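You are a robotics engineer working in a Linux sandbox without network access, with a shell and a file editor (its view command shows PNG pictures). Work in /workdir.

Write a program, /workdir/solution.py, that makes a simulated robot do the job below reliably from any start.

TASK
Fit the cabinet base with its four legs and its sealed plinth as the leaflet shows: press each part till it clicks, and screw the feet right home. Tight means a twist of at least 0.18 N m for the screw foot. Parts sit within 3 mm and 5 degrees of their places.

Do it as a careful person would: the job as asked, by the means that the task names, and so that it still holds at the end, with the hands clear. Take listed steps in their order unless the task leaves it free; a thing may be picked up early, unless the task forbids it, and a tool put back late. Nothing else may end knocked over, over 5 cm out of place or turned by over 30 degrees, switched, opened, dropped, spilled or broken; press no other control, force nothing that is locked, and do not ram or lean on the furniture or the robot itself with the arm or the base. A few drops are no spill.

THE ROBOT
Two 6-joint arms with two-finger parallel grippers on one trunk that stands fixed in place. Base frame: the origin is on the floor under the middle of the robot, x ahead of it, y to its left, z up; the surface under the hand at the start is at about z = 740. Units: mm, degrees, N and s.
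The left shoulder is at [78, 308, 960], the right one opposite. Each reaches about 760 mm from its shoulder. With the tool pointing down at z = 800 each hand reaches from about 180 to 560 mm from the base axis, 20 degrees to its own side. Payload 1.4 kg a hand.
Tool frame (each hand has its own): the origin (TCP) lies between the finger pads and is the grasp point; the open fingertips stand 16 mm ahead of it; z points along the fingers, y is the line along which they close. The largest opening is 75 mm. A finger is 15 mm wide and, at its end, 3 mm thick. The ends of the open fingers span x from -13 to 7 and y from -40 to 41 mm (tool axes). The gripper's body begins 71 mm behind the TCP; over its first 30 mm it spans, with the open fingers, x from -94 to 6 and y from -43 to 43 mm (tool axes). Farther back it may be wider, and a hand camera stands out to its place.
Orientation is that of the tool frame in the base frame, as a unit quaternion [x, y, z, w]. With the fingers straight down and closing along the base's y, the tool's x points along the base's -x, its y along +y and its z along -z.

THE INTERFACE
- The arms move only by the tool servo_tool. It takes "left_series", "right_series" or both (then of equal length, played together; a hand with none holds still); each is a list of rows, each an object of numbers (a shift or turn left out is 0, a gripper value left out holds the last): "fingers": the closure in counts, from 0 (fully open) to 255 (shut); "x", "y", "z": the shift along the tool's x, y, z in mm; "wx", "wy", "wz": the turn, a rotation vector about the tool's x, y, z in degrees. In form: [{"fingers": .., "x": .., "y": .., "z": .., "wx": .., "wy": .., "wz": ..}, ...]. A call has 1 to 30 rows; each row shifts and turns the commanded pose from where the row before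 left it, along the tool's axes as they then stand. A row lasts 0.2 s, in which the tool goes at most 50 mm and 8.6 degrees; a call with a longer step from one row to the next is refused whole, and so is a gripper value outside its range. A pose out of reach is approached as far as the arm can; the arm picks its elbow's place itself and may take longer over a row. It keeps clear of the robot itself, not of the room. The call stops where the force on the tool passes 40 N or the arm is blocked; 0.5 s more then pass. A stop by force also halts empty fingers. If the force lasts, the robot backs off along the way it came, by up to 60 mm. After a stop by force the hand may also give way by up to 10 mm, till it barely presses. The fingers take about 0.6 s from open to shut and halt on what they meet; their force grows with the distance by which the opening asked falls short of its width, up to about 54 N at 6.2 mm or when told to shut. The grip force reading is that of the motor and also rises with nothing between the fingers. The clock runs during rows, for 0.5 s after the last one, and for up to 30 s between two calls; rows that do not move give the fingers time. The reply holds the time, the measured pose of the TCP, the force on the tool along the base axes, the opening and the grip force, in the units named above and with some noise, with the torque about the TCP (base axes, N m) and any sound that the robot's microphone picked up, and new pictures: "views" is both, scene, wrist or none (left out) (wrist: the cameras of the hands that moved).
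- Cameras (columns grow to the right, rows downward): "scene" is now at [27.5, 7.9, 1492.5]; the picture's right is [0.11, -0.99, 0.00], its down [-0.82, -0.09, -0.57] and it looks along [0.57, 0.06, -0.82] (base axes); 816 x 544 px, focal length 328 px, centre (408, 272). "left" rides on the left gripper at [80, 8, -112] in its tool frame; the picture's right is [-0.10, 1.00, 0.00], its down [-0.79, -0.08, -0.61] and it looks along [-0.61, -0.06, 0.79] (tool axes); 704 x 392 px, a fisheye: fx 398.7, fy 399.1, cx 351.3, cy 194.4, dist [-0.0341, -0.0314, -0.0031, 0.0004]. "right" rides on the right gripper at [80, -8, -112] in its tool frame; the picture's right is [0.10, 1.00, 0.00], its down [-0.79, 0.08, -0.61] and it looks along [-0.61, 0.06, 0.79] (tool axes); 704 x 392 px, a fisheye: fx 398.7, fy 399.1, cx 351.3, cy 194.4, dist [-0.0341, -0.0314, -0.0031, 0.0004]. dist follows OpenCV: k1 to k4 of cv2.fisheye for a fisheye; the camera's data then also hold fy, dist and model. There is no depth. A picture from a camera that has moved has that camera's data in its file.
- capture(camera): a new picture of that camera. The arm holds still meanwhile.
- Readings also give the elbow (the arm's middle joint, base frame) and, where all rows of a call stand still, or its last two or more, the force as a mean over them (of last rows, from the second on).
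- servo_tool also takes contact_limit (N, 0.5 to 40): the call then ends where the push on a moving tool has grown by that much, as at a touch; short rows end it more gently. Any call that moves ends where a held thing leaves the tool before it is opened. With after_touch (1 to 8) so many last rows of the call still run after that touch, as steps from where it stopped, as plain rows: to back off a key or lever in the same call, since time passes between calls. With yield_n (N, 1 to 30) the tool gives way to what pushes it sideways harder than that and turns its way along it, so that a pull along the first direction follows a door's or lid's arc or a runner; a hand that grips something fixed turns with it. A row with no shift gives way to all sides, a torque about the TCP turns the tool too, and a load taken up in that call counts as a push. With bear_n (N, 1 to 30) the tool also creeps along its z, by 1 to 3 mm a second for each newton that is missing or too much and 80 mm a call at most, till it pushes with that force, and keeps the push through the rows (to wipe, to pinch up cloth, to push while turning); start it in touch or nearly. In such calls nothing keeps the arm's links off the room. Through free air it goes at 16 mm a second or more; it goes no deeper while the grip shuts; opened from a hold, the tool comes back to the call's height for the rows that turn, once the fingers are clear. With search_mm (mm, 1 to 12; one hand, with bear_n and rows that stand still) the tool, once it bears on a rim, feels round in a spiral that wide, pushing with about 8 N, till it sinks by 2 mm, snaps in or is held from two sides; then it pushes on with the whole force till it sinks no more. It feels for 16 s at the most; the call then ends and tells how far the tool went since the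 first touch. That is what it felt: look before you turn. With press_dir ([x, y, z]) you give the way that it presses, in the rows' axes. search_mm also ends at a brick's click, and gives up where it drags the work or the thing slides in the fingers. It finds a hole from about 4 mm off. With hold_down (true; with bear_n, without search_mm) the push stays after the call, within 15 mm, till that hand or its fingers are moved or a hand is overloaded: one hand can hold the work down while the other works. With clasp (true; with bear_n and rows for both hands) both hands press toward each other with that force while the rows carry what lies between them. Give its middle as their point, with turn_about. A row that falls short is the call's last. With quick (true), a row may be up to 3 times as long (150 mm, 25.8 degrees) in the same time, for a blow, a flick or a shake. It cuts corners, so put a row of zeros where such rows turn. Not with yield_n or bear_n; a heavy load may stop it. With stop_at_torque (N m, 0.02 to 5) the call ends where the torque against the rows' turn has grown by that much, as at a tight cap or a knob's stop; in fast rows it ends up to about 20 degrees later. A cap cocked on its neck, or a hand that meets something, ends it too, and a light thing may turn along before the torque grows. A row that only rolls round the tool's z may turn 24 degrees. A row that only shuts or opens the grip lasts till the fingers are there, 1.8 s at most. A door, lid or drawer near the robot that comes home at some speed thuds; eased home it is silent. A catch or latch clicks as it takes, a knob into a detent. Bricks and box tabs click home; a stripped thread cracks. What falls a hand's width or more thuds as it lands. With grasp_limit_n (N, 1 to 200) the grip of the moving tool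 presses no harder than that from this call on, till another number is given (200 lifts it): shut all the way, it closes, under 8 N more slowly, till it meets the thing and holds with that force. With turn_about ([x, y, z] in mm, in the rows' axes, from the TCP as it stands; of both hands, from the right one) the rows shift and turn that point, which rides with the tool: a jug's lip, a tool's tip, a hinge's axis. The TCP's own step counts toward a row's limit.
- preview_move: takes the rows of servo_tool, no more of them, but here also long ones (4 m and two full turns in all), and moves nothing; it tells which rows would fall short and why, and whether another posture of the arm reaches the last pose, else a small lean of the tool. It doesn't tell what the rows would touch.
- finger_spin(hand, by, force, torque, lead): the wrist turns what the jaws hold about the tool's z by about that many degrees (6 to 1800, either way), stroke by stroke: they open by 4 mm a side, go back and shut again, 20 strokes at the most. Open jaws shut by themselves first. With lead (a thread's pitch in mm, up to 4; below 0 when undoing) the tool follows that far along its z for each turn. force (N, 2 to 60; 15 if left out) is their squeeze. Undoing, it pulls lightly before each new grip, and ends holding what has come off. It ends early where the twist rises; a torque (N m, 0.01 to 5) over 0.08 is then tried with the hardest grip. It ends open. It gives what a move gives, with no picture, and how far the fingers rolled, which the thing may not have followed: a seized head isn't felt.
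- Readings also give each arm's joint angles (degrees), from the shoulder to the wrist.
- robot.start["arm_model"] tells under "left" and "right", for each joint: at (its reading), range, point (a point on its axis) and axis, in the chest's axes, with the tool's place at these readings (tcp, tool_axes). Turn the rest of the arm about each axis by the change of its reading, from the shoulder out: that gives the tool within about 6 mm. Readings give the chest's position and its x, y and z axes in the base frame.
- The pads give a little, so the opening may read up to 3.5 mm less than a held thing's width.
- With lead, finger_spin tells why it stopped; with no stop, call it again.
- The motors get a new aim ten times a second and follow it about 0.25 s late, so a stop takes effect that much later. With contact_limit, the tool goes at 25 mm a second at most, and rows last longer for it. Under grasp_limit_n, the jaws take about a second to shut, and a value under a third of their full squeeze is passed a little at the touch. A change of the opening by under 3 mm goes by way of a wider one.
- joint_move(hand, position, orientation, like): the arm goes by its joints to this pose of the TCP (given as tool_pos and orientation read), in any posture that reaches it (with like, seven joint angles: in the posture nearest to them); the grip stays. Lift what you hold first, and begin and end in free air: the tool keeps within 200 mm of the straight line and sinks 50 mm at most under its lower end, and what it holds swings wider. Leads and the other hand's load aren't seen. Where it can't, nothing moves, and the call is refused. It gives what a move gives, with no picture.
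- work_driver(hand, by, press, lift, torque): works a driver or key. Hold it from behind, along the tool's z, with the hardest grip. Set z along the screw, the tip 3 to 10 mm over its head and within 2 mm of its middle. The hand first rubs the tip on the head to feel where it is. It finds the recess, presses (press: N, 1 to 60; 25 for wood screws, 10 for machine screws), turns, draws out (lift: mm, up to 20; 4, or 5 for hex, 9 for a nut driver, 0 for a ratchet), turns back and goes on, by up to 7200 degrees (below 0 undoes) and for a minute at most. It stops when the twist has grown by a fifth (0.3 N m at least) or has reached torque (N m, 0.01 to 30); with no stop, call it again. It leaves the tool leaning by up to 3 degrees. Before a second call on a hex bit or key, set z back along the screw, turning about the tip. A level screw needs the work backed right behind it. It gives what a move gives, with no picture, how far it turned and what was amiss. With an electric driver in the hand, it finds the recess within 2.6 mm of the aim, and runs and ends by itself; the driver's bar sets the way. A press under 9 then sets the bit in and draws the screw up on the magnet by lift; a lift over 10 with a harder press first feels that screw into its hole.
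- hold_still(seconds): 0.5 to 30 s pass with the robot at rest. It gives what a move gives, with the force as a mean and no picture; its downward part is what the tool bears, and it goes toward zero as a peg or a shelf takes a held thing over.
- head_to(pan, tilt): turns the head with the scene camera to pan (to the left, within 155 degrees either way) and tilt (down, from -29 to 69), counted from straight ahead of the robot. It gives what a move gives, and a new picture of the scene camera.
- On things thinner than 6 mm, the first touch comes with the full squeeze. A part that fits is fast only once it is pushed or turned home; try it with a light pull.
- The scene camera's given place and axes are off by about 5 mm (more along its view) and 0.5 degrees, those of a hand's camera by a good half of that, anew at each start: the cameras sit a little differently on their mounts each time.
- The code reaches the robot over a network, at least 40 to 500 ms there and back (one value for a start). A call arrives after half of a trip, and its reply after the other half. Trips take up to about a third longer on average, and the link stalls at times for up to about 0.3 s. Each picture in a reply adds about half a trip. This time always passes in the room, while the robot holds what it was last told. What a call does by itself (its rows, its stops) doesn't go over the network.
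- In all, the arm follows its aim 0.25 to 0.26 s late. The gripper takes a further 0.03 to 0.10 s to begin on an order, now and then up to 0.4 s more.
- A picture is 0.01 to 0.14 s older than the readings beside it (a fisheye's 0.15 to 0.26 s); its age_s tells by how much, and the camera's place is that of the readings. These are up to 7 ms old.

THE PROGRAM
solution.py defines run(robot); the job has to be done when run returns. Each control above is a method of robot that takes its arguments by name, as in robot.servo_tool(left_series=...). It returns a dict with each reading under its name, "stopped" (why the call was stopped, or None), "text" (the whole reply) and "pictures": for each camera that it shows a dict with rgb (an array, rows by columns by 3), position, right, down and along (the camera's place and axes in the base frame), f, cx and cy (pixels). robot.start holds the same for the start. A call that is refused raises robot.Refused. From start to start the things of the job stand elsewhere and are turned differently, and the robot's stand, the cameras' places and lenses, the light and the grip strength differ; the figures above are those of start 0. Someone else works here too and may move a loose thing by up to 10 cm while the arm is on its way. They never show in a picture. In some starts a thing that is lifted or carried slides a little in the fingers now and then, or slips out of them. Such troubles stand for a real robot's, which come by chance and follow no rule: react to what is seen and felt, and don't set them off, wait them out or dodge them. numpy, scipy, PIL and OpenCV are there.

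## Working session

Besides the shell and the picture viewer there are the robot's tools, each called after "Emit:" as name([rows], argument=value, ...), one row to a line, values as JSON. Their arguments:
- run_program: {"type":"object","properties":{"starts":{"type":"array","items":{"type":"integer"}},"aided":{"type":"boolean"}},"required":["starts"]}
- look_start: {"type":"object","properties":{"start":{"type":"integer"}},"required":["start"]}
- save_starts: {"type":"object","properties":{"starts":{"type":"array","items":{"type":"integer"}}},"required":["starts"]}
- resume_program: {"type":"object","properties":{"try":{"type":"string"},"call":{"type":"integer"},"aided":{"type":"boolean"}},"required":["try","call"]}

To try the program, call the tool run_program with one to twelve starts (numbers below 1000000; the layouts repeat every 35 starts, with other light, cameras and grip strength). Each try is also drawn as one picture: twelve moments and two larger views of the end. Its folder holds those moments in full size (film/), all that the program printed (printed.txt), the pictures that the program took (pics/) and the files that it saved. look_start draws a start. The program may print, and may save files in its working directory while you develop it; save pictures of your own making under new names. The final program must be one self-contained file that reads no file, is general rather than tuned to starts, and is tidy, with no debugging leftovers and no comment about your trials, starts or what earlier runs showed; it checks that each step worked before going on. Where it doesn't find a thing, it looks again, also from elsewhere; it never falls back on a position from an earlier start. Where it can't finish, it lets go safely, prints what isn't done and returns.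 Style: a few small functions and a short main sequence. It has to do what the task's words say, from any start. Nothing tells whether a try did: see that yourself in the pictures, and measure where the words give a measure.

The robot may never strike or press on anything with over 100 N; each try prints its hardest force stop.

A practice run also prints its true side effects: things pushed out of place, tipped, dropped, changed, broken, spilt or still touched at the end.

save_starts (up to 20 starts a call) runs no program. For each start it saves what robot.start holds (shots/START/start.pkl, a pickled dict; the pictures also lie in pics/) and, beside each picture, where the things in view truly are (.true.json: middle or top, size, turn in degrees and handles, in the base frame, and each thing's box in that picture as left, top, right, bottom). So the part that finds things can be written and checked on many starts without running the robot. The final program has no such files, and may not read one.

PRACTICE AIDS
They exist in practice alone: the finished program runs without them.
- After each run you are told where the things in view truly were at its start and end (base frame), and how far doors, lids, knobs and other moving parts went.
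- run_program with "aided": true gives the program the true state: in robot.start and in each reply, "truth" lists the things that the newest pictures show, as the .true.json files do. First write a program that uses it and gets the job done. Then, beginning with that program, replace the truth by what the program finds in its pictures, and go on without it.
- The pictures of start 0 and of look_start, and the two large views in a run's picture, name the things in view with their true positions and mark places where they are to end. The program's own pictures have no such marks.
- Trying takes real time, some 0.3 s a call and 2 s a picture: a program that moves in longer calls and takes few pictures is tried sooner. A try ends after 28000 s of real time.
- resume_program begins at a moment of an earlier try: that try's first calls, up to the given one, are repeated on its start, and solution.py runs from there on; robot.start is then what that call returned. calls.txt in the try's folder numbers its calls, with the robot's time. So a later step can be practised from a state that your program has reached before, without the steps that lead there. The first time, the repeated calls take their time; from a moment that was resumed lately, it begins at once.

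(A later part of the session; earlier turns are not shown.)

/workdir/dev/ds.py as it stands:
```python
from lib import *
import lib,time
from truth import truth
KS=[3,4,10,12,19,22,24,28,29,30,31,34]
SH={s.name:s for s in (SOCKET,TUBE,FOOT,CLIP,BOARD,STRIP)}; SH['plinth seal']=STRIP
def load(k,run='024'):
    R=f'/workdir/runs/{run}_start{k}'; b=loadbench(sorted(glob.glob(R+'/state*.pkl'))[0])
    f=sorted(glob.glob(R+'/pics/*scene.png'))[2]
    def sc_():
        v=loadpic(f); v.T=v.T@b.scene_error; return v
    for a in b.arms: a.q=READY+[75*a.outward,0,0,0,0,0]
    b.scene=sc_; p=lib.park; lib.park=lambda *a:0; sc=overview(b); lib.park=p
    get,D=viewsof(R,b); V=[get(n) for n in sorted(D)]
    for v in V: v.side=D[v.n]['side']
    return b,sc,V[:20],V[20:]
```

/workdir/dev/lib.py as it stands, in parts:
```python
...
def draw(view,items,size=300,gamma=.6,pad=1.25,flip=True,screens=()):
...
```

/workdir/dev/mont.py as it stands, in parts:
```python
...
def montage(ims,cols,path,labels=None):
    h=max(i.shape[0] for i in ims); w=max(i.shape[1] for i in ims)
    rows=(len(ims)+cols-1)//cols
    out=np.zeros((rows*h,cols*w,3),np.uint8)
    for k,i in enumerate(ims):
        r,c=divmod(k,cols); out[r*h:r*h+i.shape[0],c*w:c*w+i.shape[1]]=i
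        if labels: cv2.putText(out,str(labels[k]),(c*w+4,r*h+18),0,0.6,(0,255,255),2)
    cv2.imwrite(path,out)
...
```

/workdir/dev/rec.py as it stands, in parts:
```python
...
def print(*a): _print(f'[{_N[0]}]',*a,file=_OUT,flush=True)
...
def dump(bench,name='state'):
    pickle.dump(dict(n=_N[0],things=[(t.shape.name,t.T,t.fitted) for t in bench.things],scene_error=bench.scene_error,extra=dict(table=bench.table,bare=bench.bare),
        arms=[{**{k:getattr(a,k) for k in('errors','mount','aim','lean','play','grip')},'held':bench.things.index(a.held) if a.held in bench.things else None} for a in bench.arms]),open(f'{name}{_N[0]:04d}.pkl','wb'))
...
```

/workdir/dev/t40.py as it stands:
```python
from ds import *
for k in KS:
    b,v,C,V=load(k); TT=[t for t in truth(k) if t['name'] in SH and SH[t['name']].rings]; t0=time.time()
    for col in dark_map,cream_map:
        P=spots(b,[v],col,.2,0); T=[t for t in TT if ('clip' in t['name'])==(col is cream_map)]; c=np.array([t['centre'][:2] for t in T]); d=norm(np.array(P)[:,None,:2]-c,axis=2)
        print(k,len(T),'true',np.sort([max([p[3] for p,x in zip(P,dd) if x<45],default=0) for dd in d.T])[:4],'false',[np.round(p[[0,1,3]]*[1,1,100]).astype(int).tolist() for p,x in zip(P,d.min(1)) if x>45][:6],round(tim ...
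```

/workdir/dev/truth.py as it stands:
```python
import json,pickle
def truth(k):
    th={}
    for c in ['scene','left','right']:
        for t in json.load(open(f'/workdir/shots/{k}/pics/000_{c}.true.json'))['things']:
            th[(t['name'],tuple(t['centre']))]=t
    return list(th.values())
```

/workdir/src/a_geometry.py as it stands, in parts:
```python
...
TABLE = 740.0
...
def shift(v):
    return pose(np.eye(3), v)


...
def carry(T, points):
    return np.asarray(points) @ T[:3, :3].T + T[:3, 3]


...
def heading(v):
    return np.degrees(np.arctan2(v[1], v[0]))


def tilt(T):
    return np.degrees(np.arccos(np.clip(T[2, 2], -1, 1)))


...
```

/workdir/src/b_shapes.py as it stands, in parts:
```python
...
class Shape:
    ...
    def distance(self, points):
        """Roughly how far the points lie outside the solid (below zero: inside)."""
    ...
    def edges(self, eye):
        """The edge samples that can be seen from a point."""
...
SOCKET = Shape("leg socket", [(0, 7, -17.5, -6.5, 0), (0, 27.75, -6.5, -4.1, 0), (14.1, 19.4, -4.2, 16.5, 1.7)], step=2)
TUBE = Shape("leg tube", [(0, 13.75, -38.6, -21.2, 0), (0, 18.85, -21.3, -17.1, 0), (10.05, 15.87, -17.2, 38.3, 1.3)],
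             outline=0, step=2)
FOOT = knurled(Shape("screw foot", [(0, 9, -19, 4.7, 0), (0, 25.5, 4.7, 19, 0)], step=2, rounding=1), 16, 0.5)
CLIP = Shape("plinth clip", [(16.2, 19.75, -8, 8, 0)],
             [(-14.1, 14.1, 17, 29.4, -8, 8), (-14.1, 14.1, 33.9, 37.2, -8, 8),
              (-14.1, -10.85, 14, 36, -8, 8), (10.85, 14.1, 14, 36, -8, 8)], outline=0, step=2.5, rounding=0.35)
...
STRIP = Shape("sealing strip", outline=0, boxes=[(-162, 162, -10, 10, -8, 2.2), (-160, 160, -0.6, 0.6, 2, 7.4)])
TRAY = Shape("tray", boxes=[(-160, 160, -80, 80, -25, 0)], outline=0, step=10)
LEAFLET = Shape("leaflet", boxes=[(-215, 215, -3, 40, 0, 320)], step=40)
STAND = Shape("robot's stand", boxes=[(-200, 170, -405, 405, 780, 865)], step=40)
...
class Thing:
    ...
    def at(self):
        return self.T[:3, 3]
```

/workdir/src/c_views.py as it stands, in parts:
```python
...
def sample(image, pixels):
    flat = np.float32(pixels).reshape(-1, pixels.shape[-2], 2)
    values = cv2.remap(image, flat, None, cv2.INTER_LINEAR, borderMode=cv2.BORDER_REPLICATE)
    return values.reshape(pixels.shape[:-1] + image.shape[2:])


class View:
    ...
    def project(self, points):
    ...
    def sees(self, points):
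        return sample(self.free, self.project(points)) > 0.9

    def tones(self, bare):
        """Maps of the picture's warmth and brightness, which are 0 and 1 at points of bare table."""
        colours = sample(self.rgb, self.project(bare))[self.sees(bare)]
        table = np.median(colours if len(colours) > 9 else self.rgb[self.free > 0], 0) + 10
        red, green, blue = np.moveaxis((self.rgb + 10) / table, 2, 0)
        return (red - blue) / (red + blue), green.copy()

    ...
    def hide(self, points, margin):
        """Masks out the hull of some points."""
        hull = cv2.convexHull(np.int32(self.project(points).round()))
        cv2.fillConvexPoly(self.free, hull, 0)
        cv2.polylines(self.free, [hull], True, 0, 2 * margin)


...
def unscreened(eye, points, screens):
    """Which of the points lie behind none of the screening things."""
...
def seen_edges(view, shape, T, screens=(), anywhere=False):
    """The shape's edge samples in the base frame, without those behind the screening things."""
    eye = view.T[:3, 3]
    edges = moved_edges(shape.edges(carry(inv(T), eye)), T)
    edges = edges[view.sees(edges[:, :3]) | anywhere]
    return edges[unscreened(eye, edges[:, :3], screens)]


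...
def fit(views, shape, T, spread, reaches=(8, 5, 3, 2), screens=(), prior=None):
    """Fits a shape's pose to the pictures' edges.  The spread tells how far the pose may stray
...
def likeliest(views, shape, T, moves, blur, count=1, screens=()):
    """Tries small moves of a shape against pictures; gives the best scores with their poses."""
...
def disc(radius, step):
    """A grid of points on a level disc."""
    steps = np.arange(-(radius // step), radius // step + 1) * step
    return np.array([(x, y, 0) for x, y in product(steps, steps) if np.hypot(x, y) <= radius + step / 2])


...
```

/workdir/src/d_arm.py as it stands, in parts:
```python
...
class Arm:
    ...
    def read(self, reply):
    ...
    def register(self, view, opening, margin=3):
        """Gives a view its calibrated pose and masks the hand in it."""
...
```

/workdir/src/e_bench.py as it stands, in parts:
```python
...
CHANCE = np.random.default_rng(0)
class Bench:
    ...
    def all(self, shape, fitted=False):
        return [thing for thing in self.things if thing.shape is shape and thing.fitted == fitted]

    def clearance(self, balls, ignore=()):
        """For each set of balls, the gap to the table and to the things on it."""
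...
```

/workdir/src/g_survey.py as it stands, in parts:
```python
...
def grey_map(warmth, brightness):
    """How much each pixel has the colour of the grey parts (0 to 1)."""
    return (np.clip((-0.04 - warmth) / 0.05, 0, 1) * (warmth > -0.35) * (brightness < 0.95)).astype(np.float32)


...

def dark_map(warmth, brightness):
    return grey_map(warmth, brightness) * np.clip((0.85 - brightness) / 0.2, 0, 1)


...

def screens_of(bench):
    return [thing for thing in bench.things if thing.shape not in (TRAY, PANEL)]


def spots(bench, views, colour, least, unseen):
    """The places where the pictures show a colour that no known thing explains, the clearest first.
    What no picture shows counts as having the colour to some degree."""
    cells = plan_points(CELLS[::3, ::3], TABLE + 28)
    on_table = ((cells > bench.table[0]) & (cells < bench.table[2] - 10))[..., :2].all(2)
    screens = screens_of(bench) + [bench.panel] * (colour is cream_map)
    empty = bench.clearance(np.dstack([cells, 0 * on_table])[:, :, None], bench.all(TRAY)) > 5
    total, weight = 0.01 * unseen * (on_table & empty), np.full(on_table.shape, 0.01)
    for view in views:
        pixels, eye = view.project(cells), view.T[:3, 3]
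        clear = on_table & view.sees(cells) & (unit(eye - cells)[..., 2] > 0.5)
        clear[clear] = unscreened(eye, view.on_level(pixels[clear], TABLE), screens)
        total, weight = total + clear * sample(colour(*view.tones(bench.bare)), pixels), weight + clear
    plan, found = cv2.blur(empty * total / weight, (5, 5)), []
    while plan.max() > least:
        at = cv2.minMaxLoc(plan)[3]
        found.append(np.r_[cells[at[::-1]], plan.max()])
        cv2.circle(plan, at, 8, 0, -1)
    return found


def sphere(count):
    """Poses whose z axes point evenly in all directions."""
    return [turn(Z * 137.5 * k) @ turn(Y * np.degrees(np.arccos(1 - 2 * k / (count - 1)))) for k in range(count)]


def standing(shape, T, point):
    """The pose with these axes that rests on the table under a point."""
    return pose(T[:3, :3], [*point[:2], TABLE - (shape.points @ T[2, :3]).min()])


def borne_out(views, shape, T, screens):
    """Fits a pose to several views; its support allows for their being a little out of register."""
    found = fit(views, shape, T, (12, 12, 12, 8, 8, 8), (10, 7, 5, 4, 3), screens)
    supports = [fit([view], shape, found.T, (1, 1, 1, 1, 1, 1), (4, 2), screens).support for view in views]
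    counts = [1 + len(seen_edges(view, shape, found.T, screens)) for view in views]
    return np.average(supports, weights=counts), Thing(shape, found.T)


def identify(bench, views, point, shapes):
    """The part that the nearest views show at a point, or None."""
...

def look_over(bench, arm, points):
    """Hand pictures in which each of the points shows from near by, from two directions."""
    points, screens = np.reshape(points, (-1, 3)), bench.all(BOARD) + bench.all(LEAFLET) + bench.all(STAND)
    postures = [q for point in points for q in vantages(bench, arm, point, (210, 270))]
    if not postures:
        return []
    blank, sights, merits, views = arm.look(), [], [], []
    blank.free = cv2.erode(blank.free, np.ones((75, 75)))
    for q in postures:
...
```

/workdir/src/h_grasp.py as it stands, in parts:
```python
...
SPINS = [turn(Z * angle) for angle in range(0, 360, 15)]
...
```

```bash
cd /workdir && python3 - <<'EOF'
p='src/g_survey.py'; s=open(p).read()
a=s.index('def dark_map'); b=s.index('def screens_of')
s=s[:a]+'''def dark_map(bench, view):
    warmth, brightness = view.tones(bench.bare)
    return grey_map(warmth, brightness) * np.clip((0.85 - brightness) / 0.2, 0, 1)


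def cream_map(bench, view):
    """The pixels of narrow pale things, as the clips are."""
    warmth, brightness = view.tones(bench.bare)
    size = int(18 * view.focal[0] / (view.T[2, 3] - TABLE))
    around = cv2.morphologyEx(brightness, cv2.MORPH_OPEN, np.ones((size, size)))
    return cv2.dilate(np.float32((warmth < -0.01) & (brightness > np.maximum(around + 0.3, 1.05))), None)


'''+s[b:]
s=s.replace("colour(*view.tones(bench.bare))","colour(bench, view)")
s=s.replace("""(cells < bench.table[2] - 10))[..., :2].all(2)
""","""(cells < bench.table[2] - 40))[..., :2].all(2)
    on_table &= np.min([norm(cells - arm.base, axis=2) for arm in bench.arms], 0) < 770
""")
open(p,'w').write(s)
EOF
cd dev; python3 t40.py; python3 -c "
from truth import truth
import numpy as np
print(sorted([round(min(np.linalg.norm(np.array(t['centre'])-[60,s*300,960]) for s in (-1,1))) for k in range(35) for t in truth(k) if 'leg' in t['name'] or 'foot' in t['name']])[-20:])
print([(t['name'],t['centre'],t['tilt']) for t in truth(30)])"
```

```text
3 12 true [0.61 0.8  0.9  0.91] false [[178, -696, 65], [754, 534, 46], [712, 510, 28]] 0.1
3 2 true [0.9  0.95] false [[736, 426, 78], [634, -648, 75], [742, 558, 64], [178, -678, 43], [628, -600, 37], [448, -162, 35]] 0.2
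4 12 true [0.64 0.73 0.81 0.82] false [[766, 462, 26]] 0.1
4 2 true [0.9  0.92] false [[682, -690, 80], [784, 378, 59], [784, 312, 45], [598, -672, 38], [556, -264, 32], [484, -702, 29]] 0.1
10 12 true [0.56 0.68 0.75 0.79] false [[184, -696, 98], [172, -486, 39], [754, 534, 38], [166, 480, 29], [712, 510, 25], [352, -306, 22]] 0.1
10 2 true [0.88 0.9 ] false [[736, 366, 94], [742, 426, 90], [754, 498, 84], [646, -642, 80], [742, 564, 71], [466, 114, 35]] 0.1
12 12 true [0.4  0.67 0.73 0.77] false [[358, -234, 21]] 0.1
12 2 true [0.85 0.87] false [[784, 414, 61], [694, -594, 45], [688, -546, 41], [508, -144, 24], [514, -66, 22]] 0.1
19 12 true [0.89 0.95 0.95 0.96] false [[400, 252, 26]] 0.1
19 2 true [0.88 0.94] false [[694, -594, 80], [784, 402, 78], [778, 450, 62], [520, 150, 34], [670, -552, 23], [514, -78, 21]] 0.1
22 12 true [0.78 0.85 0.87 0.93] false [[196, -714, 55], [754, 336, 29], [766, 468, 26]] 0.1
22 2 true [0.87 0.92] false [[784, 378, 86], [682, -660, 71], [778, 312, 49], [490, -234, 31], [496, 12, 30], [502, -36, 26]] 0.1
24 12 true [0.82 0.86 0.94 0.99] false [[190, -684, 90], [754, 540, 34], [340, -306, 25], [712, 516, 23]] 0.1
24 2 true [0.87 0.89] false [[640, -612, 99], [736, 432, 96], [730, 372, 96], [742, 510, 94], [742, 570, 90], [190, -516, 40]] 0.2
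28 12 true [0.78 0.85 0.87 0.91] false [] 0.1
28 2 true [0.9  0.95] false [[730, -564, 70], [592, -132, 36], [736, -612, 29], [556, -474, 24], [478, -468, 23], [676, -468, 22]] 0.1
29 12 true [0.87 0.88 0.91 0.92] false [[448, 252, 42], [412, -252, 24]] 0.1
29 2 true [0.9  0.91] false [[736, -570, 86], [550, -150, 29], [568, 144, 21]] 0.1
30 12 true [0.   0.91 0.92 0.94] false [[580, -774, 84], [328, -540, 52]] 0.1
30 2 true [0.92 0.93] false [[550, -408, 28], [550, -204, 26], [340, -750, 23], [646, -738, 23], [556, -156, 23], [406, -750, 22]] 0.1
31 12 true [0.59 0.77 0.8  0.89] false [[454, -264, 48], [364, 264, 30], [370, -282, 25]] 0.1
31 2 true [0.86 0.91] false [[784, 408, 81], [694, -588, 75], [634, -546, 27], [544, -156, 22]] 0.1
34 12 true [0.8  0.84 0.92 0.94] false [[196, -708, 25], [760, 336, 24], [772, 462, 24]] 0.1
34 2 true [0.83 0.88] false [[790, 378, 83], [688, -690, 59], [784, 312, 58], [508, 48, 32], [676, -642, 31], [298, -624, 30]] 0.1
[652, 653, 655, 656, 665, 666, 668, 669, 670, 673, 673, 673, 676, 677, 679, 681, 683, 692, 694, 744]
[('cabinet base panel', [432.0, -265.0, 749.0], 0), ('plinth clip', [503.0, -27.0, 773.0], 0), ('plinth clip', [540.0, -491.0, 773.0], 0), ('plinth board', [445.0, -660.0, 792.0], 0), ('leg socket', [266.0, -227.0, 758.0], 27), ('leg tube', [539.0, 169.0, 779.0], 0), ('screw foot', [488.0, 56.0, 762.0], 0), ('leg socket', [417.0, -442.0, 769.0], 9), ('leg tube', [306.0, -497.0, 786.0], 0), ('screw foot', [467.0, -579.0, 762.0], 0), ('leg socket', [594.0, 231.0, 758.0], 27), ('leg tube', [309.0, 144.0, 779.0], 0), ('screw foot', [403.0, 115.0, 760.0], 6), ('leg socket', [387.0, -580.0, 771.0], 0), ('leg tube', [554.0, -735.0, 779.0], 0), ('screw foot', [653.0, -547.0, 759.0], 0)]
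```

```bash
cd /workdir && python3 - <<'EOF'
p='src/g_survey.py'; s=open(p).read()
s=s.replace("""    on_table &= np.min([norm(cells - arm.base, axis=2) for arm in bench.arms], 0) < 770
""","""    handy = np.clip((950 - np.min([norm(cells - arm.base, axis=2) for arm in bench.arms], 0)) / 330, 0, 1)
""").replace("cv2.blur(empty * total / weight","cv2.blur(handy * empty * total / weight")
open(p,'w').write(s)
EOF
cd dev; cat > t41.py <<'EOF'
from ds import *
ims=[];N=[]
for k in map(int,sys.argv[1:]):
    b,v,C,V=load(k); TT=[t for t in truth(k) if t['name'] in SH and SH[t['name']].rings]; t0=time.time(); W=C+V
    off=b.panel.at-[t['centre'] for t in truth(k) if 'panel' in t['name']][0]-9*Z; out=[]
    for col,shapes in (dark_map,(SOCKET,TUBE,FOOT)),(cream_map,(CLIP,)):
        for p in spots(b,[v]+W,col,.4,0):
            if b.clearance([np.r_[p[:3],0]],b.all(TRAY)+b.all(STRIP)+[b.panel])<12: continue
            (s,t),vs=identify(b,W,p[:3],shapes)
            if t is None: out.append(f'none{p[:2]}'); continue
            tt=min(TT,key=lambda x:norm(x['centre']+off-t.at)); d=t.at-tt['centre']-off; ok=tt['name']==t.shape.name and norm(d)<14 and abs(tilt(t.T)-tt['tilt'])<8
            out.append(f"{t.shape.name.split()[1][0]}{s:.2f}"+(f"/{tt['tilt']}" if tt['tilt']>8 else '')+('' if ok else f" BAD({t.at.round()} {tilt(t.T):.0f} true {tt['name']} {d.round()})"))
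            if s>.45: b.things.append(t); tt['got']=1
            if not ok or s<.5:
                for w in vs[-2:]: ims.append(draw(w,[(t.shape,t.T)],200,pad=1.6)); N.append(f'{k} {s:.2f}')
    print(k,round(time.time()-t0),*out,'MISSED',[(t['name'],t['centre'],t['tilt']) for t in TT if 'got' not in t])
if ims: montage(ims,8,f'/tmp/m{sys.argv[1]}.png',N)
EOF
python3 t41.py 3 4 10 & python3 t41.py 12 19 22; wait
```

```text
12 62 f0.82 f0.85 s0.64 s0.65/91 f0.79 s0.78 f0.80 s0.79 t0.72 t0.77 t0.76 t0.59 t0.39 BAD([ 300. -700.  758.] 92 true leg socket [ -16. -402.  -13.]) t0.30 BAD([218. 381. 769.] 103 true leg socket [-40. -30.   1.]) c0.81 c0.83 c0.31 BAD([ 515. -116.  749.] 10 true leg tube [-73. -42. -30.]) c0.75 BAD([319. 388. 759.] 28 true leg socket [ 61. -23.  -9.]) c0.43 BAD([ 681. -592.  761.] 8 true screw foot [  80. -252.    2.]) c0.29 BAD([528. 126. 751.] 11 true plinth clip [  29. -107.  -22.]) MISSED []
19 61 f0.84 f0.80 f0.84 s0.68 t0.69 s0.74 f0.83 t0.71 s0.73/180 s0.82 t0.75 t0.81 t0.33 BAD([197. 460. 770.] 53 true leg socket [-55.  27.  12.]) t0.33 BAD([185. 479. 760.] 115 true leg socket [-67.  46.   2.]) t0.25 BAD([184. 353. 788.] 65 true leg socket [-68. -79.  30.]) none[ 214. -690.] c0.82 c0.46 BAD([ 696. -580.  753.] 12 true screw foot [  51. -290.   -6.]) c0.80 c0.45 BAD([784. 412. 772.] 4 true screw foot [168.  84.  13.]) c0.39 BAD([ 486. -141.  748.] 11 true plinth clip [ 12.  94. -25.]) c0.47 BAD([800. 468. 774.] 7 true screw foot [185. 141.  15.]) c0.34 BAD([524. 127. 748.] 11 true screw foot [ -76. -106.  -11.]) MISSED []
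22 127 f0.73 s0.49/32 s0.63 f0.67 f0.77 s0.75 t0.71 s0.70 t0.77 f0.32/52 BAD([ 559. -356.  750.] 6 true screw foot [ 5.  1. -8.]) t0.62 t0.54/93 t0.35 BAD([ 554. -794.  781.] 74 true screw foot [ 145. -402.   19.]) t0.26 BAD([171. 219. 775.] 30 true leg tube [-95.  87. -11.]) none[ 622. -774.] t0.26 BAD([ 306. -796.  798.] 41 true leg socket [ -23. -403.   27.]) t0.29 BAD([ 207. -765.  794.] 93 true leg socket [ -42. -372.   23.]) t0.23 BAD([181. 154. 776.] 55 true leg tube [-85.  22. -10.]) t0.28 BAD([ 248. -335.  783.] 99 true leg tube [ -2. -27.  -3.]) c0.69 c0.79 c0.53/52 BAD([ 695. -691.  753.] 7 true screw foot [ 141. -335.   -5.]) c0.33 BAD([518.  -6. 748.] 12 true plinth clip [  65. -142.  -25.]) c0.39/93 BAD([787. 378. 774.] 4 true leg tube [158. 153.  16.]) c0.33 BAD([500.  35. 747.] 9 true plinth clip [  47. -100.  -26.]) MISSED []
3 97 f0.78 f0.76 s0.65 f0.81 s0.72/32 f0.59 s0.70/10 none[ 442. -726.] s0.52/115 t0.70 t0.76 t0.71 t0.74 t0.29 BAD([ 509. -745.  765.] 114 true screw foot [ 131. -183.    6.]) t0.25 BAD([ 196. -748.  764.] 101 true leg tube [ -20. -181.  -15.]) t0.34 BAD([ 296. -747.  764.] 97 true leg tube [  81. -181.  -15.]) t0.31 BAD([ 366. -736.  784.] 91 true screw foot [ -12. -174.   25.]) t0.31 BAD([ 559. -747.  765.] 57 true screw foot [ 181. -185.    6.]) c0.42 BAD([ 637. -632.  752.] 12 true screw foot [259. -70.  -7.]) c0.74 c0.33 c0.26 BAD([735.  50. 767.] 6 true screw foot [  97. -207.    8.]) c0.25 BAD([444. -72. 749.] 8 true leg tube [-80.  85. -30.]) c0.30 BAD([ 453. -172.  745.] 10 true leg tube [-71. -15. -34.]) MISSED [('plinth clip', [412.0, -284.0, 773.0], 0)]
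4 117 s0.67/27 s0.55 f0.70 f0.73 s0.64/9 f0.69 s0.75 f0.35/52 BAD([ 526. -479.  748.] 42 true screw foot [  9.   0. -10.]) t0.69 none[ 190. -408.] t0.54 BAD([ 262. -326.  789.] 8 true leg tube [-1.  3.  3.]) none[ 184. -456.] t0.76 t0.85 t0.30 BAD([ 166. -350.  769.] 49 true leg tube [-98. -21. -17.]) t0.26 BAD([ 296. -794.  768.] 101 true leg socket [  32. -380.   -3.]) t0.24 BAD([ 186. -771.  802.] 39 true leg socket [ -77. -357.   31.]) t0.22 BAD([ 255. -786.  780.] 134 true leg socket [  -8. -372.    9.]) none[ 436. -774.] c0.82 c0.39 BAD([ 469. -328.  756.] 7 true plinth clip [  3.   6. -17.]) c0.42/52 BAD([ 679. -688.  762.] 11 true screw foot [ 162. -209.    4.]) c0.30 BAD([ 587. -225.  767.] 28 true screw foot [ -2. 143.   8.]) c0.58 BAD([803. 511. 774.] 20 true screw foot [174. 316.  15.]) none[ 526. -654.] c0.40 BAD([596.  16. 761.] 15 true plinth clip [ 125. -111.  -12.]) none[ 706. -300.] c0.36 BAD([ 562. -242.  750.] 12 true screw foot [-27. 126.  -9.]) c0.45 BAD([770. 439. 774.] 6 true screw foot [141. 244.  15.]) MISSED [('plinth clip', [478.0, -335.0, 773.0], 0), ('screw foot', [529.0, -480.0, 758.0], 52)]
10 118 t0.34/16 BAD([ 205. -224.  768.] 66 true leg socket [ 7. -7. 10.]) s0.60/27 f0.78 s0.65/54 f0.65 f0.80 s0.72 t0.77 t0.67 f0.80 t0.73 t0.73 t0.32 BAD([ 292. -748.  764.] 93 true leg socket [ -53. -209.    7.]) t0.38 BAD([ 569. -747.  760.] 89 true leg socket [ 224. -208.    3.]) t0.34 BAD([ 613. -744.  762.] 94 true leg socket [ 267. -204.    5.]) t0.35 BAD([ 220. -744.  771.] 45 true leg socket [-125. -205.   14.]) t0.46 BAD([ 444. -760.  754.] 85 true leg socket [  99. -220.   -3.]) t0.44 BAD([ 486. -757.  756.] 86 true leg socket [ 141. -217.   -1.]) t0.31 BAD([ 185. -749.  765.] 78 true leg socket [-160. -209.    8.]) none[ 388. -738.] c0.43 BAD([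 648. -627.  750.] 9 true screw foot [ 107. -253.  -10.]) c0.27 BAD([ 696. -334.  773.] 13 true screw foot [155.  39.  13.]) c0.42 BAD([465. 187. 757.] 3 true plinth clip [  5.   3. -16.]) c0.70 c0.33/54 BAD([726. 362. 772.] 11 true leg socket [246. -31.   6.]) c0.33/54 BAD([737. 422. 770.] 1 true leg socket [257.  28.   4.]) none[748. 564.] c0.31 BAD([ 484. -153.  750.] 10 true screw foot [-53. 108. -10.]) c0.35/54 BAD([770. 511. 767.] 4 true leg socket [290. 118.   1.]) MISSED [('plinth clip', [462.0, 184.0, 773.0], 0), ('leg socket', [201.0, -216.0, 758.0], 16)]
```

```bash
cd /workdir/dev; cat > t42.py <<'EOF'
from ds import *
ims=[];N=[]
for a in sys.argv[1:]:
    k,x,y=map(int,a.split(','))
    b,v,C,V=load(k); TT=[t for t in truth(k) if t['name'] in SH and SH[t['name']].rings]; W=C+V
    off=b.panel.at-[t['centre'] for t in truth(k) if 'panel' in t['name']][0]-9*Z
    tt=min(TT,key=lambda t:norm(np.array(t['centre'][:2])-[x,y])); clip='clip' in tt['name']
    p=min(spots(b,[v]+W,cream_map if clip else dark_map,.3,0),key=lambda p:norm(p[:3]-tt['centre']-off))
    (s,t),vs=identify(b,W,p[:3],(CLIP,) if clip else (SOCKET,TUBE,FOOT)); print(a,p[:3]-tt['centre']-off,s,t.shape.name,t.at-tt['centre']-off,tilt(t.T),tt['tilt'],[(w.n,round(norm(w.T[:3,3]-t.at))) for w in vs])
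    for w in (vs*2)[:3]: ims.append(draw(w,[(t.shape,t.T)],260,pad=1.7,screens=screens_of(b))); N.append(f'{k} {w.n} {s:.2f}')
montage(ims,6,f'/tmp/m.png',N)
EOF
python3 t42.py 3,412,-284 4,478,-335 10,462,184 4,529,-480 22,563,-359 10,201,-216
```

```text
3,412,-284 [ 21.86 -10.02  -5.  ] 0.33254443725264093 plinth clip [ 6.23 -4.33 -0.67] 7.590003357260085 0 [(78, 279), (91, 246), (80, 247)]
4,478,-335 [23.84 -2.08 -5.  ] 0.39470280140632574 plinth clip [  3.24   6.15 -17.33] 7.386655643532193 0 [(35, 340), (84, 249), (86, 223)]
10,462,184 [18.78 14.51 -5.  ] 0.4008469691546378 plinth clip [  5.14   2.99 -15.63] 3.1673088614052545 0 [(51, 334), (63, 289), (55, 264)]
4,529,-480 [-3.16 -1.08 10.  ] 0.3500375103899296 screw foot [  8.76   0.03 -10.31] 41.55260241271418 52 [(84, 298), (76, 299), (98, 292)]
22,563,-359 [ 7.45  2.32 10.  ] 0.3244809682200279 screw foot [ 4.8   0.81 -7.73] 6.047873190629282 52 [(85, 333), (83, 290), (73, 287)]
10,201,-216 [ 3.78  0.51 10.  ] 0.3363972682886735 leg tube [ 7.06 -7.44 10.15] 65.51835585334806 16 [(78, 354), (46, 346), (28, 289)]
```

View /tmp/m.png

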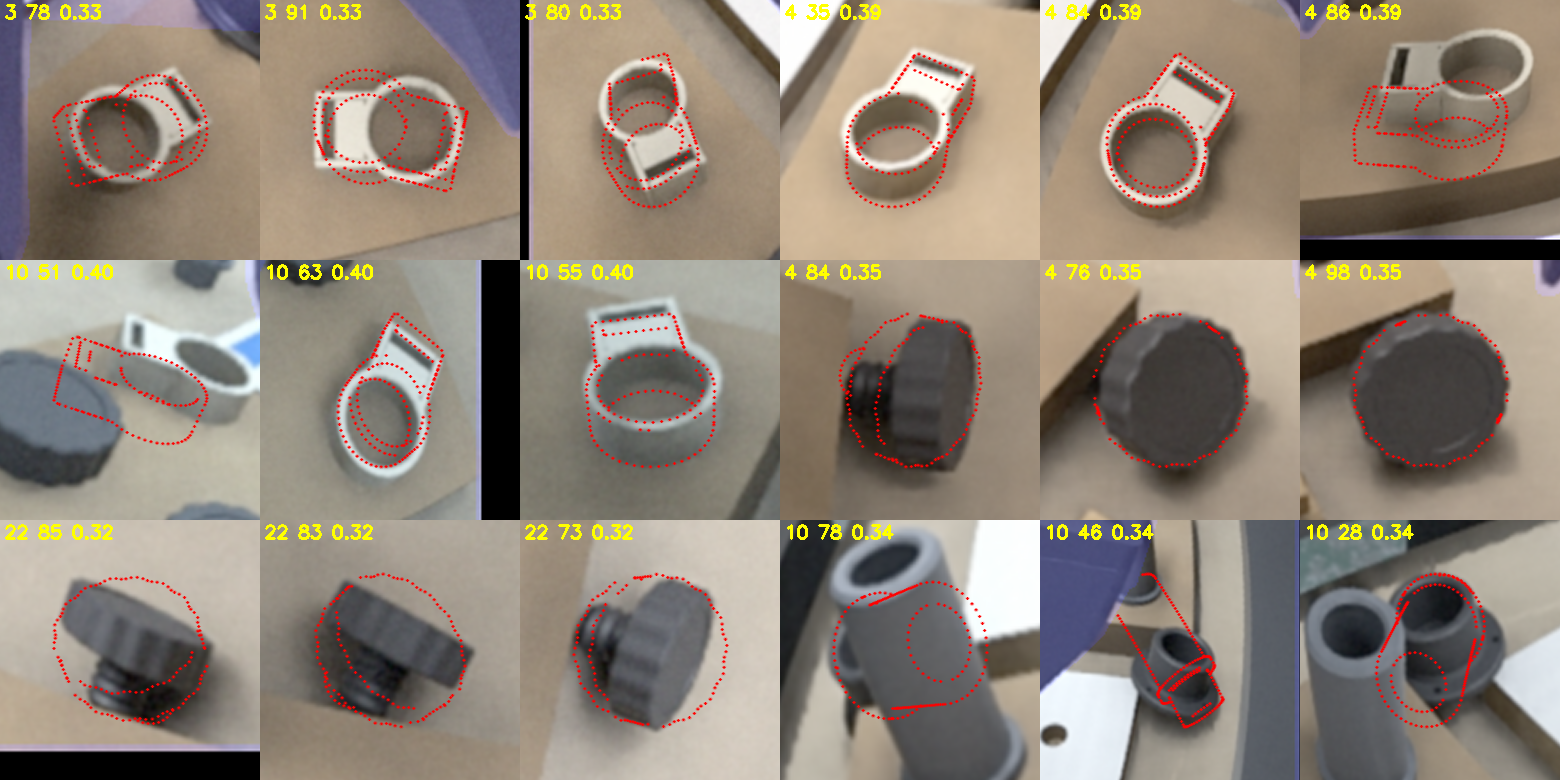

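```bash
cd /workdir/dev; cat > t43.py <<'EOF'
from ds import *
for a in sys.argv[1:]:
    k,x,y=map(int,a.split(','))
    b,v,C,V=load(k); TT=[t for t in truth(k) if t['name'] in SH and SH[t['name']].rings]; W=C+V
    off=b.panel.at-[t['centre'] for t in truth(k) if 'panel' in t['name']][0]-9*Z
    tt=min(TT,key=lambda t:norm(np.array(t['centre'][:2])-[x,y])); clip='clip' in tt['name']
    p=min(spots(b,[v]+W,cream_map if clip else dark_map,.3,0),key=lambda p:norm(p[:3]-tt['centre']-off))[:3]
    _,vs=identify(b,W,p,(FOOT,)); sc=screens_of(b)
    moves = [shift(step + up * Z) for step in disc(20, 4) for up in range(0, 25, 6)]
    G=sorted([(*g,s) for s,T in product((SOCKET,TUBE,FOOT),sphere(60)) for g in likeliest(vs,s,standing(s,T,p),moves,3,1,sc)],key=lambda g:-g[0])
    for i,(s,T,sh) in enumerate(G[:60]):
        if sh is FOOT or i<3: r=borne_out(vs,sh,T,sc); print(i,sh.name,round(s,2),round(tilt(T)),round(heading(T[:3,2])),(T[:3,3]-tt['centre']-off).round(),'->',round(r[0],2),round(tilt(r[1].T)),round(heading(r[1].T[:3,2])))
EOF
python3 t43.py 22,563,-359 | head -24
```

```text
0 screw foot 1.76 65 177 [11. -2.  4.] -> 0.28 59 174
1 leg socket 1.72 180 -168 [ 3. -2. -2.] -> 0.26 167 160
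2 screw foot 1.69 46 158 [ 7. -6.  2.] -> 0.3 51 154
3 screw foot 1.68 54 -150 [7. 2. 1.] -> 0.26 61 -149
4 screw foot 1.65 159 -83 [3. 2. 9.] -> 0.3 153 -65
9 screw foot 1.59 150 2 [-1. -2. 11.] -> 0.32 150 10
11 screw foot 1.59 165 55 [ 3. -6.  7.] -> 0.29 165 50
16 screw foot 1.56 180 -168 [ 3. -2. 13.] -> 0.26 166 -3
23 screw foot 1.52 56 -13 [-1.  2.  1.] -> 0.64 52 -16
24 screw foot 1.52 40 -117 [3. 2. 2.] -> 0.25 39 -109
25 screw foot 1.52 81 -162 [ 7. -2.  7.] -> 0.26 82 -158
27 screw foot 1.49 34 -33 [-5.  2.  3.] -> 0.36 33 -26
28 screw foot 1.48 99 -5 [-9. -2. 11.] -> 0.28 99 -5
29 screw foot 1.47 75 145 [ 7. -6.  6.] -> 0.25 73 142
30 screw foot 1.47 143 87 [-1. -6. 13.] -> 0.27 141 92
33 screw foot 1.46 30 -170 [ 3. -2.  3.] -> 0.33 32 -165
34 screw foot 1.46 134 35 [-1. -6. 14.] -> 0.31 143 33
36 screw foot 1.44 0 0 [-1. -2.  1.] -> 0.32 6 -68
39 screw foot 1.43 71 -130 [7. 6. 5.] -> 0.31 72 -126
40 screw foot 1.41 61 -98 [3. 6. 2.] -> 0.27 61 -96
43 screw foot 1.4 58 125 [ 3. -6.  2.] -> 0.24 67 128
44 screw foot 1.39 87 -110 [3. 2. 8.] -> 0.3 86 -110
48 screw foot 1.37 15 138 [-1. -6.  3.] -> 0.24 17 162
49 screw foot 1.37 140 -50 [ 3. -2. 13.] -> 0.27 143 -50
```

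```bash
cd /workdir && python3 - <<'EOF'
p='src/g_survey.py'; s=open(p).read()
a=s.index('def borne_out'); b=s.index('def look_over')
s=s[:a]+'''def coverage(view, points, shifts):
    """For each shift of a solid's points: how much more of its outline is filled with the colour than not."""
    bins = np.int32(view.project(points) * norm(points[0] - view.T[:3, 3]) / view.focal[0] / 4) @ [1, 1000]
    return sample(view.colour, view.project(points[np.unique(bins, return_index=True)[1]] + shifts[:, None])).sum(1)


def guesses(views, shape, point, stances, screens):
    """The likeliest poses of a shape near a point, by colour and by edges."""
    grid = CHANCE.uniform(-40, 40, (60000, 3))
    bulk, found = grid[shape.distance(grid) < 0], []
    shifts = np.array([step + up * Z for step in disc(32, 4) for up in range(0, 25, 6)])
    for T in (standing(shape, stance, point) for stance in stances):
        filled = sum(coverage(view, carry(T, bulk), shifts) for view in views) / 100
        best = np.argsort(-filled)[:40]
        score, T = likeliest(views, shape, T, [shift(v) for v in shifts[best]], 3, 1, screens)[0]
        found.append((score + filled.max(), T))
    return [T for _, T in sorted(found, key=lambda guess: guess[0])[-5:]]


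def borne_out(views, shape, T, screens):
    """Fits a pose to several views; its support allows for their being a little out of register."""
    found = fit(views, shape, T, (12, 12, 12, 8, 8, 8), (10, 7, 5, 4, 3), screens)
    supports = [fit([view], shape, found.T, (1, 1, 1, 1, 1, 1), (4, 2), screens).support for view in views]
    counts = [len(seen_edges(view, shape, found.T, screens)) for view in views]
    return np.dot(supports, counts) / max(sum(counts), 180), Thing(shape, found.T)


def identify(bench, views, point, colour, shapes, stances):
    """The support for the part that the nearest views show at a point, and that part."""
    screens, around = screens_of(bench), point + disc(20, 10)

    def merit(view):
        return np.mean(view.sees(around) & unscreened(view.T[:3, 3], around, screens)) ** 2 / norm(view.T[:3, 3] - point)

    views = [view for view in sorted(views, key=merit)[-3:] if merit(view) > 1 / 600]
    identify.views = views  #DBG
    if len(views) < 2:
        return 0, None
    for view in views:
        rest = copy(view)
        rest.free = view.free.copy()
        for thing in screens:
            if thing.shape not in (STAND, LEAFLET) and norm(thing.at - point) < thing.shape.radius + 100:
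                rest.hide(carry(thing.T, thing.shape.points), 1)
        view.colour = (2 * colour(bench, view) - 1) * rest.free
    return max((borne_out(views, shape, T, screens) for shape in shapes
                for T in guesses(views, shape, point, stances, screens)), key=lambda found: found[0])


'''+s[b:]
open(p,'w').write(s)
EOF
cd dev; cat > t41.py <<'EOF'
from ds import *
ims=[];N=[]
for k in map(int,sys.argv[1:]):
    b,v,C,V=load(k); TT=[t for t in truth(k) if t['name'] in SH and SH[t['name']].rings]; t0=time.time(); W=C+V
    off=b.panel.at-[t['centre'] for t in truth(k) if 'panel' in t['name']][0]-9*Z; out=[]
    P0={c:np.array(spots(b,[v],c,.3,0))[:,:3] for c in (dark_map,cream_map)}
    for col,shapes,st,least in (dark_map,(SOCKET,TUBE,FOOT),SPINS[:1],.58),(cream_map,(CLIP,),SPINS,.58),(dark_map,(SOCKET,TUBE,FOOT),sphere(80),.45):
        out.append('|')
        for p in spots(b,[v]+W,col,.3,0):
            if b.clearance([np.r_[p[:3],0]],b.all(TRAY)+b.all(STRIP)+[b.panel])<12 or norm(P0[col]-p[:3],axis=1).min()>45: continue
            if all(len(b.all(s))>=(2 if s is CLIP else 4) for s in shapes): break
            s,t=identify(b,W,p[:3],col,shapes,st); vs=identify.views
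            if t is None: out.append(f'none{p[:2]}'); continue
            tt=min(TT,key=lambda x:norm(x['centre']+off-t.at)); d=t.at-tt['centre']-off; ok=tt['name']==t.shape.name and norm(d)<14 and abs(tilt(t.T)-tt['tilt'])<8
            out.append(f"{t.shape.name.split()[1][0]}{s:.2f}"+(f"/{tt['tilt']}" if tt['tilt']>8 else '')+('' if ok else f" BAD({t.at.round()} {tilt(t.T):.0f} true {tt['name']} {d.round()})" if s>least-.05 else 'x'))
            if s>least: b.things.append(t); tt['got']=1
            if not ok and (s>least-.05 or len(st)>50):
                for w in vs[-2:]: ims.append(draw(w,[(t.shape,t.T)],200,pad=1.6)); N.append(f'{k} {s:.2f}')
    print(k,round(time.time()-t0),*out,'MISSED',[(t['name'],t['centre'],t['tilt']) for t in TT if 'got' not in t])
    pickle.dump([(t.shape.name,t.T) for t in b.things],open(f'/tmp/things{k}.pkl','wb'))
if ims: montage(ims,8,f'/tmp/m{sys.argv[1]}.png',N)
EOF
python3 t41.py 3 4 10 24 28 29 & python3 t41.py 12 19 22 30 31 34; wait
```

```text
12 35 | f0.82 f0.85 s0.57 f0.34/91x f0.79 s0.78 f0.80 s0.79 t0.72 t0.77 t0.76 t0.59 | c0.81 c0.83 | s0.64 s0.66/91 MISSED []
19 29 | f0.84 f0.80 f0.84 s0.68 t0.69 s0.74 f0.83 t0.71 f0.32/180x s0.82 t0.75 t0.81 t0.11x | c0.82 c0.43x c0.80 | s0.73/180 MISSED []
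22 57 | f0.73 s0.37/32x s0.63 f0.67 f0.77 s0.75 t0.71 s0.70 t0.77 f0.32/52x t0.62 s0.26/93x s0.70 | c0.69 c0.79 | s0.46/32 f0.67/52 t0.55/93 MISSED []
30 12 | s0.63/9 f0.70 f0.79 f0.78 s0.61/27 s0.60/27 t0.61 s0.70 t0.76 t0.73 f0.75 none[ 550. -732.] t0.21x none[ 574. -774.] f0.13x | c0.75 c0.75 | none[ 550. -732.] none[ 574. -774.] MISSED [('leg tube', [554.0, -735.0, 779.0], 0)]
31 28 | f0.82 f0.86 s0.75 s0.71/10 s0.74 f0.82 s0.72 f0.32/51x t0.66 t0.76 t0.80 t0.74 | c0.74 c0.41/51x c0.81 | f0.62/51 MISSED []
34 45 | f0.79 s0.55 s0.61 s0.66 f0.76 f0.75 f0.83 t0.78 t0.75 s0.82 t0.68 t0.23/93x t0.20/93x | c0.79 c0.74 | s0.55 t0.64/93 MISSED []
3 38 | f0.78 f0.76 s0.65 f0.81 s0.46/32x f0.59 s0.70/10 f0.33/115x t0.70 t0.76 t0.71 t0.74 t0.17x none[ 238. -606.] none[ 562. -180.] | c0.42x c0.75 c0.73 | s0.72/32 s0.52/115 MISSED []
4 57 | s0.67/27 s0.42 f0.70 f0.73 s0.64/9 f0.69 s0.75 f0.33/52x t0.69 t0.51 t0.76 t0.85 | c0.82 c0.80 | s0.54 f0.58/52 t0.55 BAD([ 262. -326.  789.] 8 true leg tube [-1.  3.  3.]) MISSED []
10 43 | s0.32/16x s0.60/27 f0.78 f0.35/54x f0.65 f0.80 s0.72 t0.77 t0.67 f0.80 t0.73 t0.73 t0.23x | c0.41x c0.75 c0.70 | s0.66/16 s0.65/54 MISSED []
24 16 | f0.79 f0.71 s0.73/10 s0.75/10 f0.76 t0.80 f0.82 s0.72 s0.76 t0.67 t0.74 t0.69 | c0.44x c0.75 c0.46x c0.79 | MISSED []
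28 84 | s0.47/27 s0.34/27x f0.80 t0.72 t0.60 f0.85 f0.81 s0.52 t0.48 f0.82 s0.76 f0.23/63x t0.27/63x | c0.69 c0.62 | s0.59/27 s0.43/27 s0.52 t0.51 t0.71/63 MISSED [('leg socket', [312.0, 380.0, 758.0], 27)]
29 25 | f0.44/180x f0.76 f0.71 s0.61 f0.76 t0.74 t0.74 s0.76 s0.81 t0.76 t0.76 f0.78 | c0.76 c0.79 | s0.67/180 MISSED []
```

```bash
cd /workdir/dev; cat > t42.py <<'EOF'
from ds import *
ims=[];N=[]; sh={s.name:s for s in list(globals().values()) if isinstance(s,Shape)}
for a in sys.argv[1:]:
    k,x,y=map(int,a.split(','))
    b,v,C,V=load(k); TT=[t for t in truth(k) if t['name'] in SH and SH[t['name']].rings]; W=C+V
    off=b.panel.at-[t['centre'] for t in truth(k) if 'panel' in t['name']][0]-9*Z
    tt=min(TT,key=lambda t:norm(np.array(t['centre'][:2])-[x,y]))
    b.things+=[Thing(sh[n],T) for n,T in pickle.load(open(f'/tmp/things{k}.pkl','rb')) if sh[n].rings and norm(T[:3,3]-tt['centre']-off)>20]
    p=np.r_[(tt['centre']+off)[:2],768]
    s,t=identify(b,W,p,dark_map,(SH[tt['name']],),sphere(80)); vs=identify.views; print(a,s,t.shape.name,t.at-tt['centre']-off,tilt(t.T),tt['tilt'],[(w.n,round(norm(w.T[:3,3]-t.at))) for w in vs])
    for w in (vs*2)[:3]: ims.append(draw(w,[(t.shape,t.T)],260,pad=1.7,screens=screens_of(b))); N.append(f'{k} {w.n} {s:.2f}')
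montage(ims,6,f'/tmp/m.png',N)
EOF
python3 -c "
from truth import truth
for k in 28,22,4: print([(t['name'][4:],t['centre'][:2],t['tilt']) for t in truth(k) if 'leg' in t['name']])"; python3 t42.py 28,312,380 4,262,-326 3,353,318
```

```text
[('socket', [312.0, 380.0], 27), ('tube', [385.0, 146.0], 63), ('socket', [434.0, -500.0], 0), ('tube', [293.0, -198.0], 0), ('socket', [573.0, 372.0], 27), ('tube', [462.0, 521.0], 0), ('socket', [372.0, -283.0], 0), ('tube', [373.0, -198.0], 0)]
[('socket', [415.0, 381.0], 0), ('tube', [275.0, 130.0], 0), ('socket', [259.0, -395.0], 0), ('tube', [259.0, -310.0], 0), ('socket', [335.0, 275.0], 32), ('tube', [639.0, 224.0], 93), ('socket', [339.0, -395.0], 0), ('tube', [339.0, -310.0], 0)]
[('socket', [491.0, 275.0], 9), ('tube', [373.0, 376.0], 0), ('socket', [275.0, -415.0], 0), ('tube', [275.0, -330.0], 0), ('socket', [259.0, 338.0], 0), ('tube', [323.0, 125.0], 0), ('socket', [289.0, -201.0], 27), ('tube', [355.0, -330.0], 0)]
28,312,380 0.37762506148414765 leg socket [-0.84  0.43  1.15] 19.70472487829168 27 [(65, 380), (51, 320), (57, 265)]
4,262,-326 0.7068173084201229 leg tube [-0.61  0.49  1.27] 0.10477160177678173 0 [(78, 329), (10, 331), (74, 249)]
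3,353,318 0.521959807964991 leg socket [2.08 0.05 0.62] 115.76642062732866 115 [(43, 471), (54, 307), (52, 238)]
```

```bash
cd /workdir/dev; python3 t42.py 28,312,380 22,335,275 3,353,318 28,372,-283 28,293,-198 22,639,224
```

```text
28,312,380 0.37762506148414765 leg socket [-0.84  0.43  1.15] 19.70472487829168 27 [(65, 380), (51, 320), (57, 265)]
22,335,275 0.49500811309096626 leg socket [-2.98 -1.12 -0.55] 28.3076598413737 32 [(65, 298), (53, 273), (55, 263)]
3,353,318 0.521959807964991 leg socket [2.08 0.05 0.62] 115.76642062732866 115 [(43, 471), (54, 307), (52, 238)]
28,372,-283 0.7378277306328797 leg socket [ 0.35 -0.29  1.18] 0.8357355326000293 0 [(28, 269), (71, 268), (69, 187)]
28,293,-198 0.606644058799311 leg tube [-0.17  0.57  0.67] 0.9652199773260676 0 [(32, 285), (75, 257), (71, 263)]
22,639,224 0.5444539585138845 leg tube [-3.3   0.57  0.1 ] 91.99421369440249 93 [(55, 436), (63, 352), (53, 337)]
```

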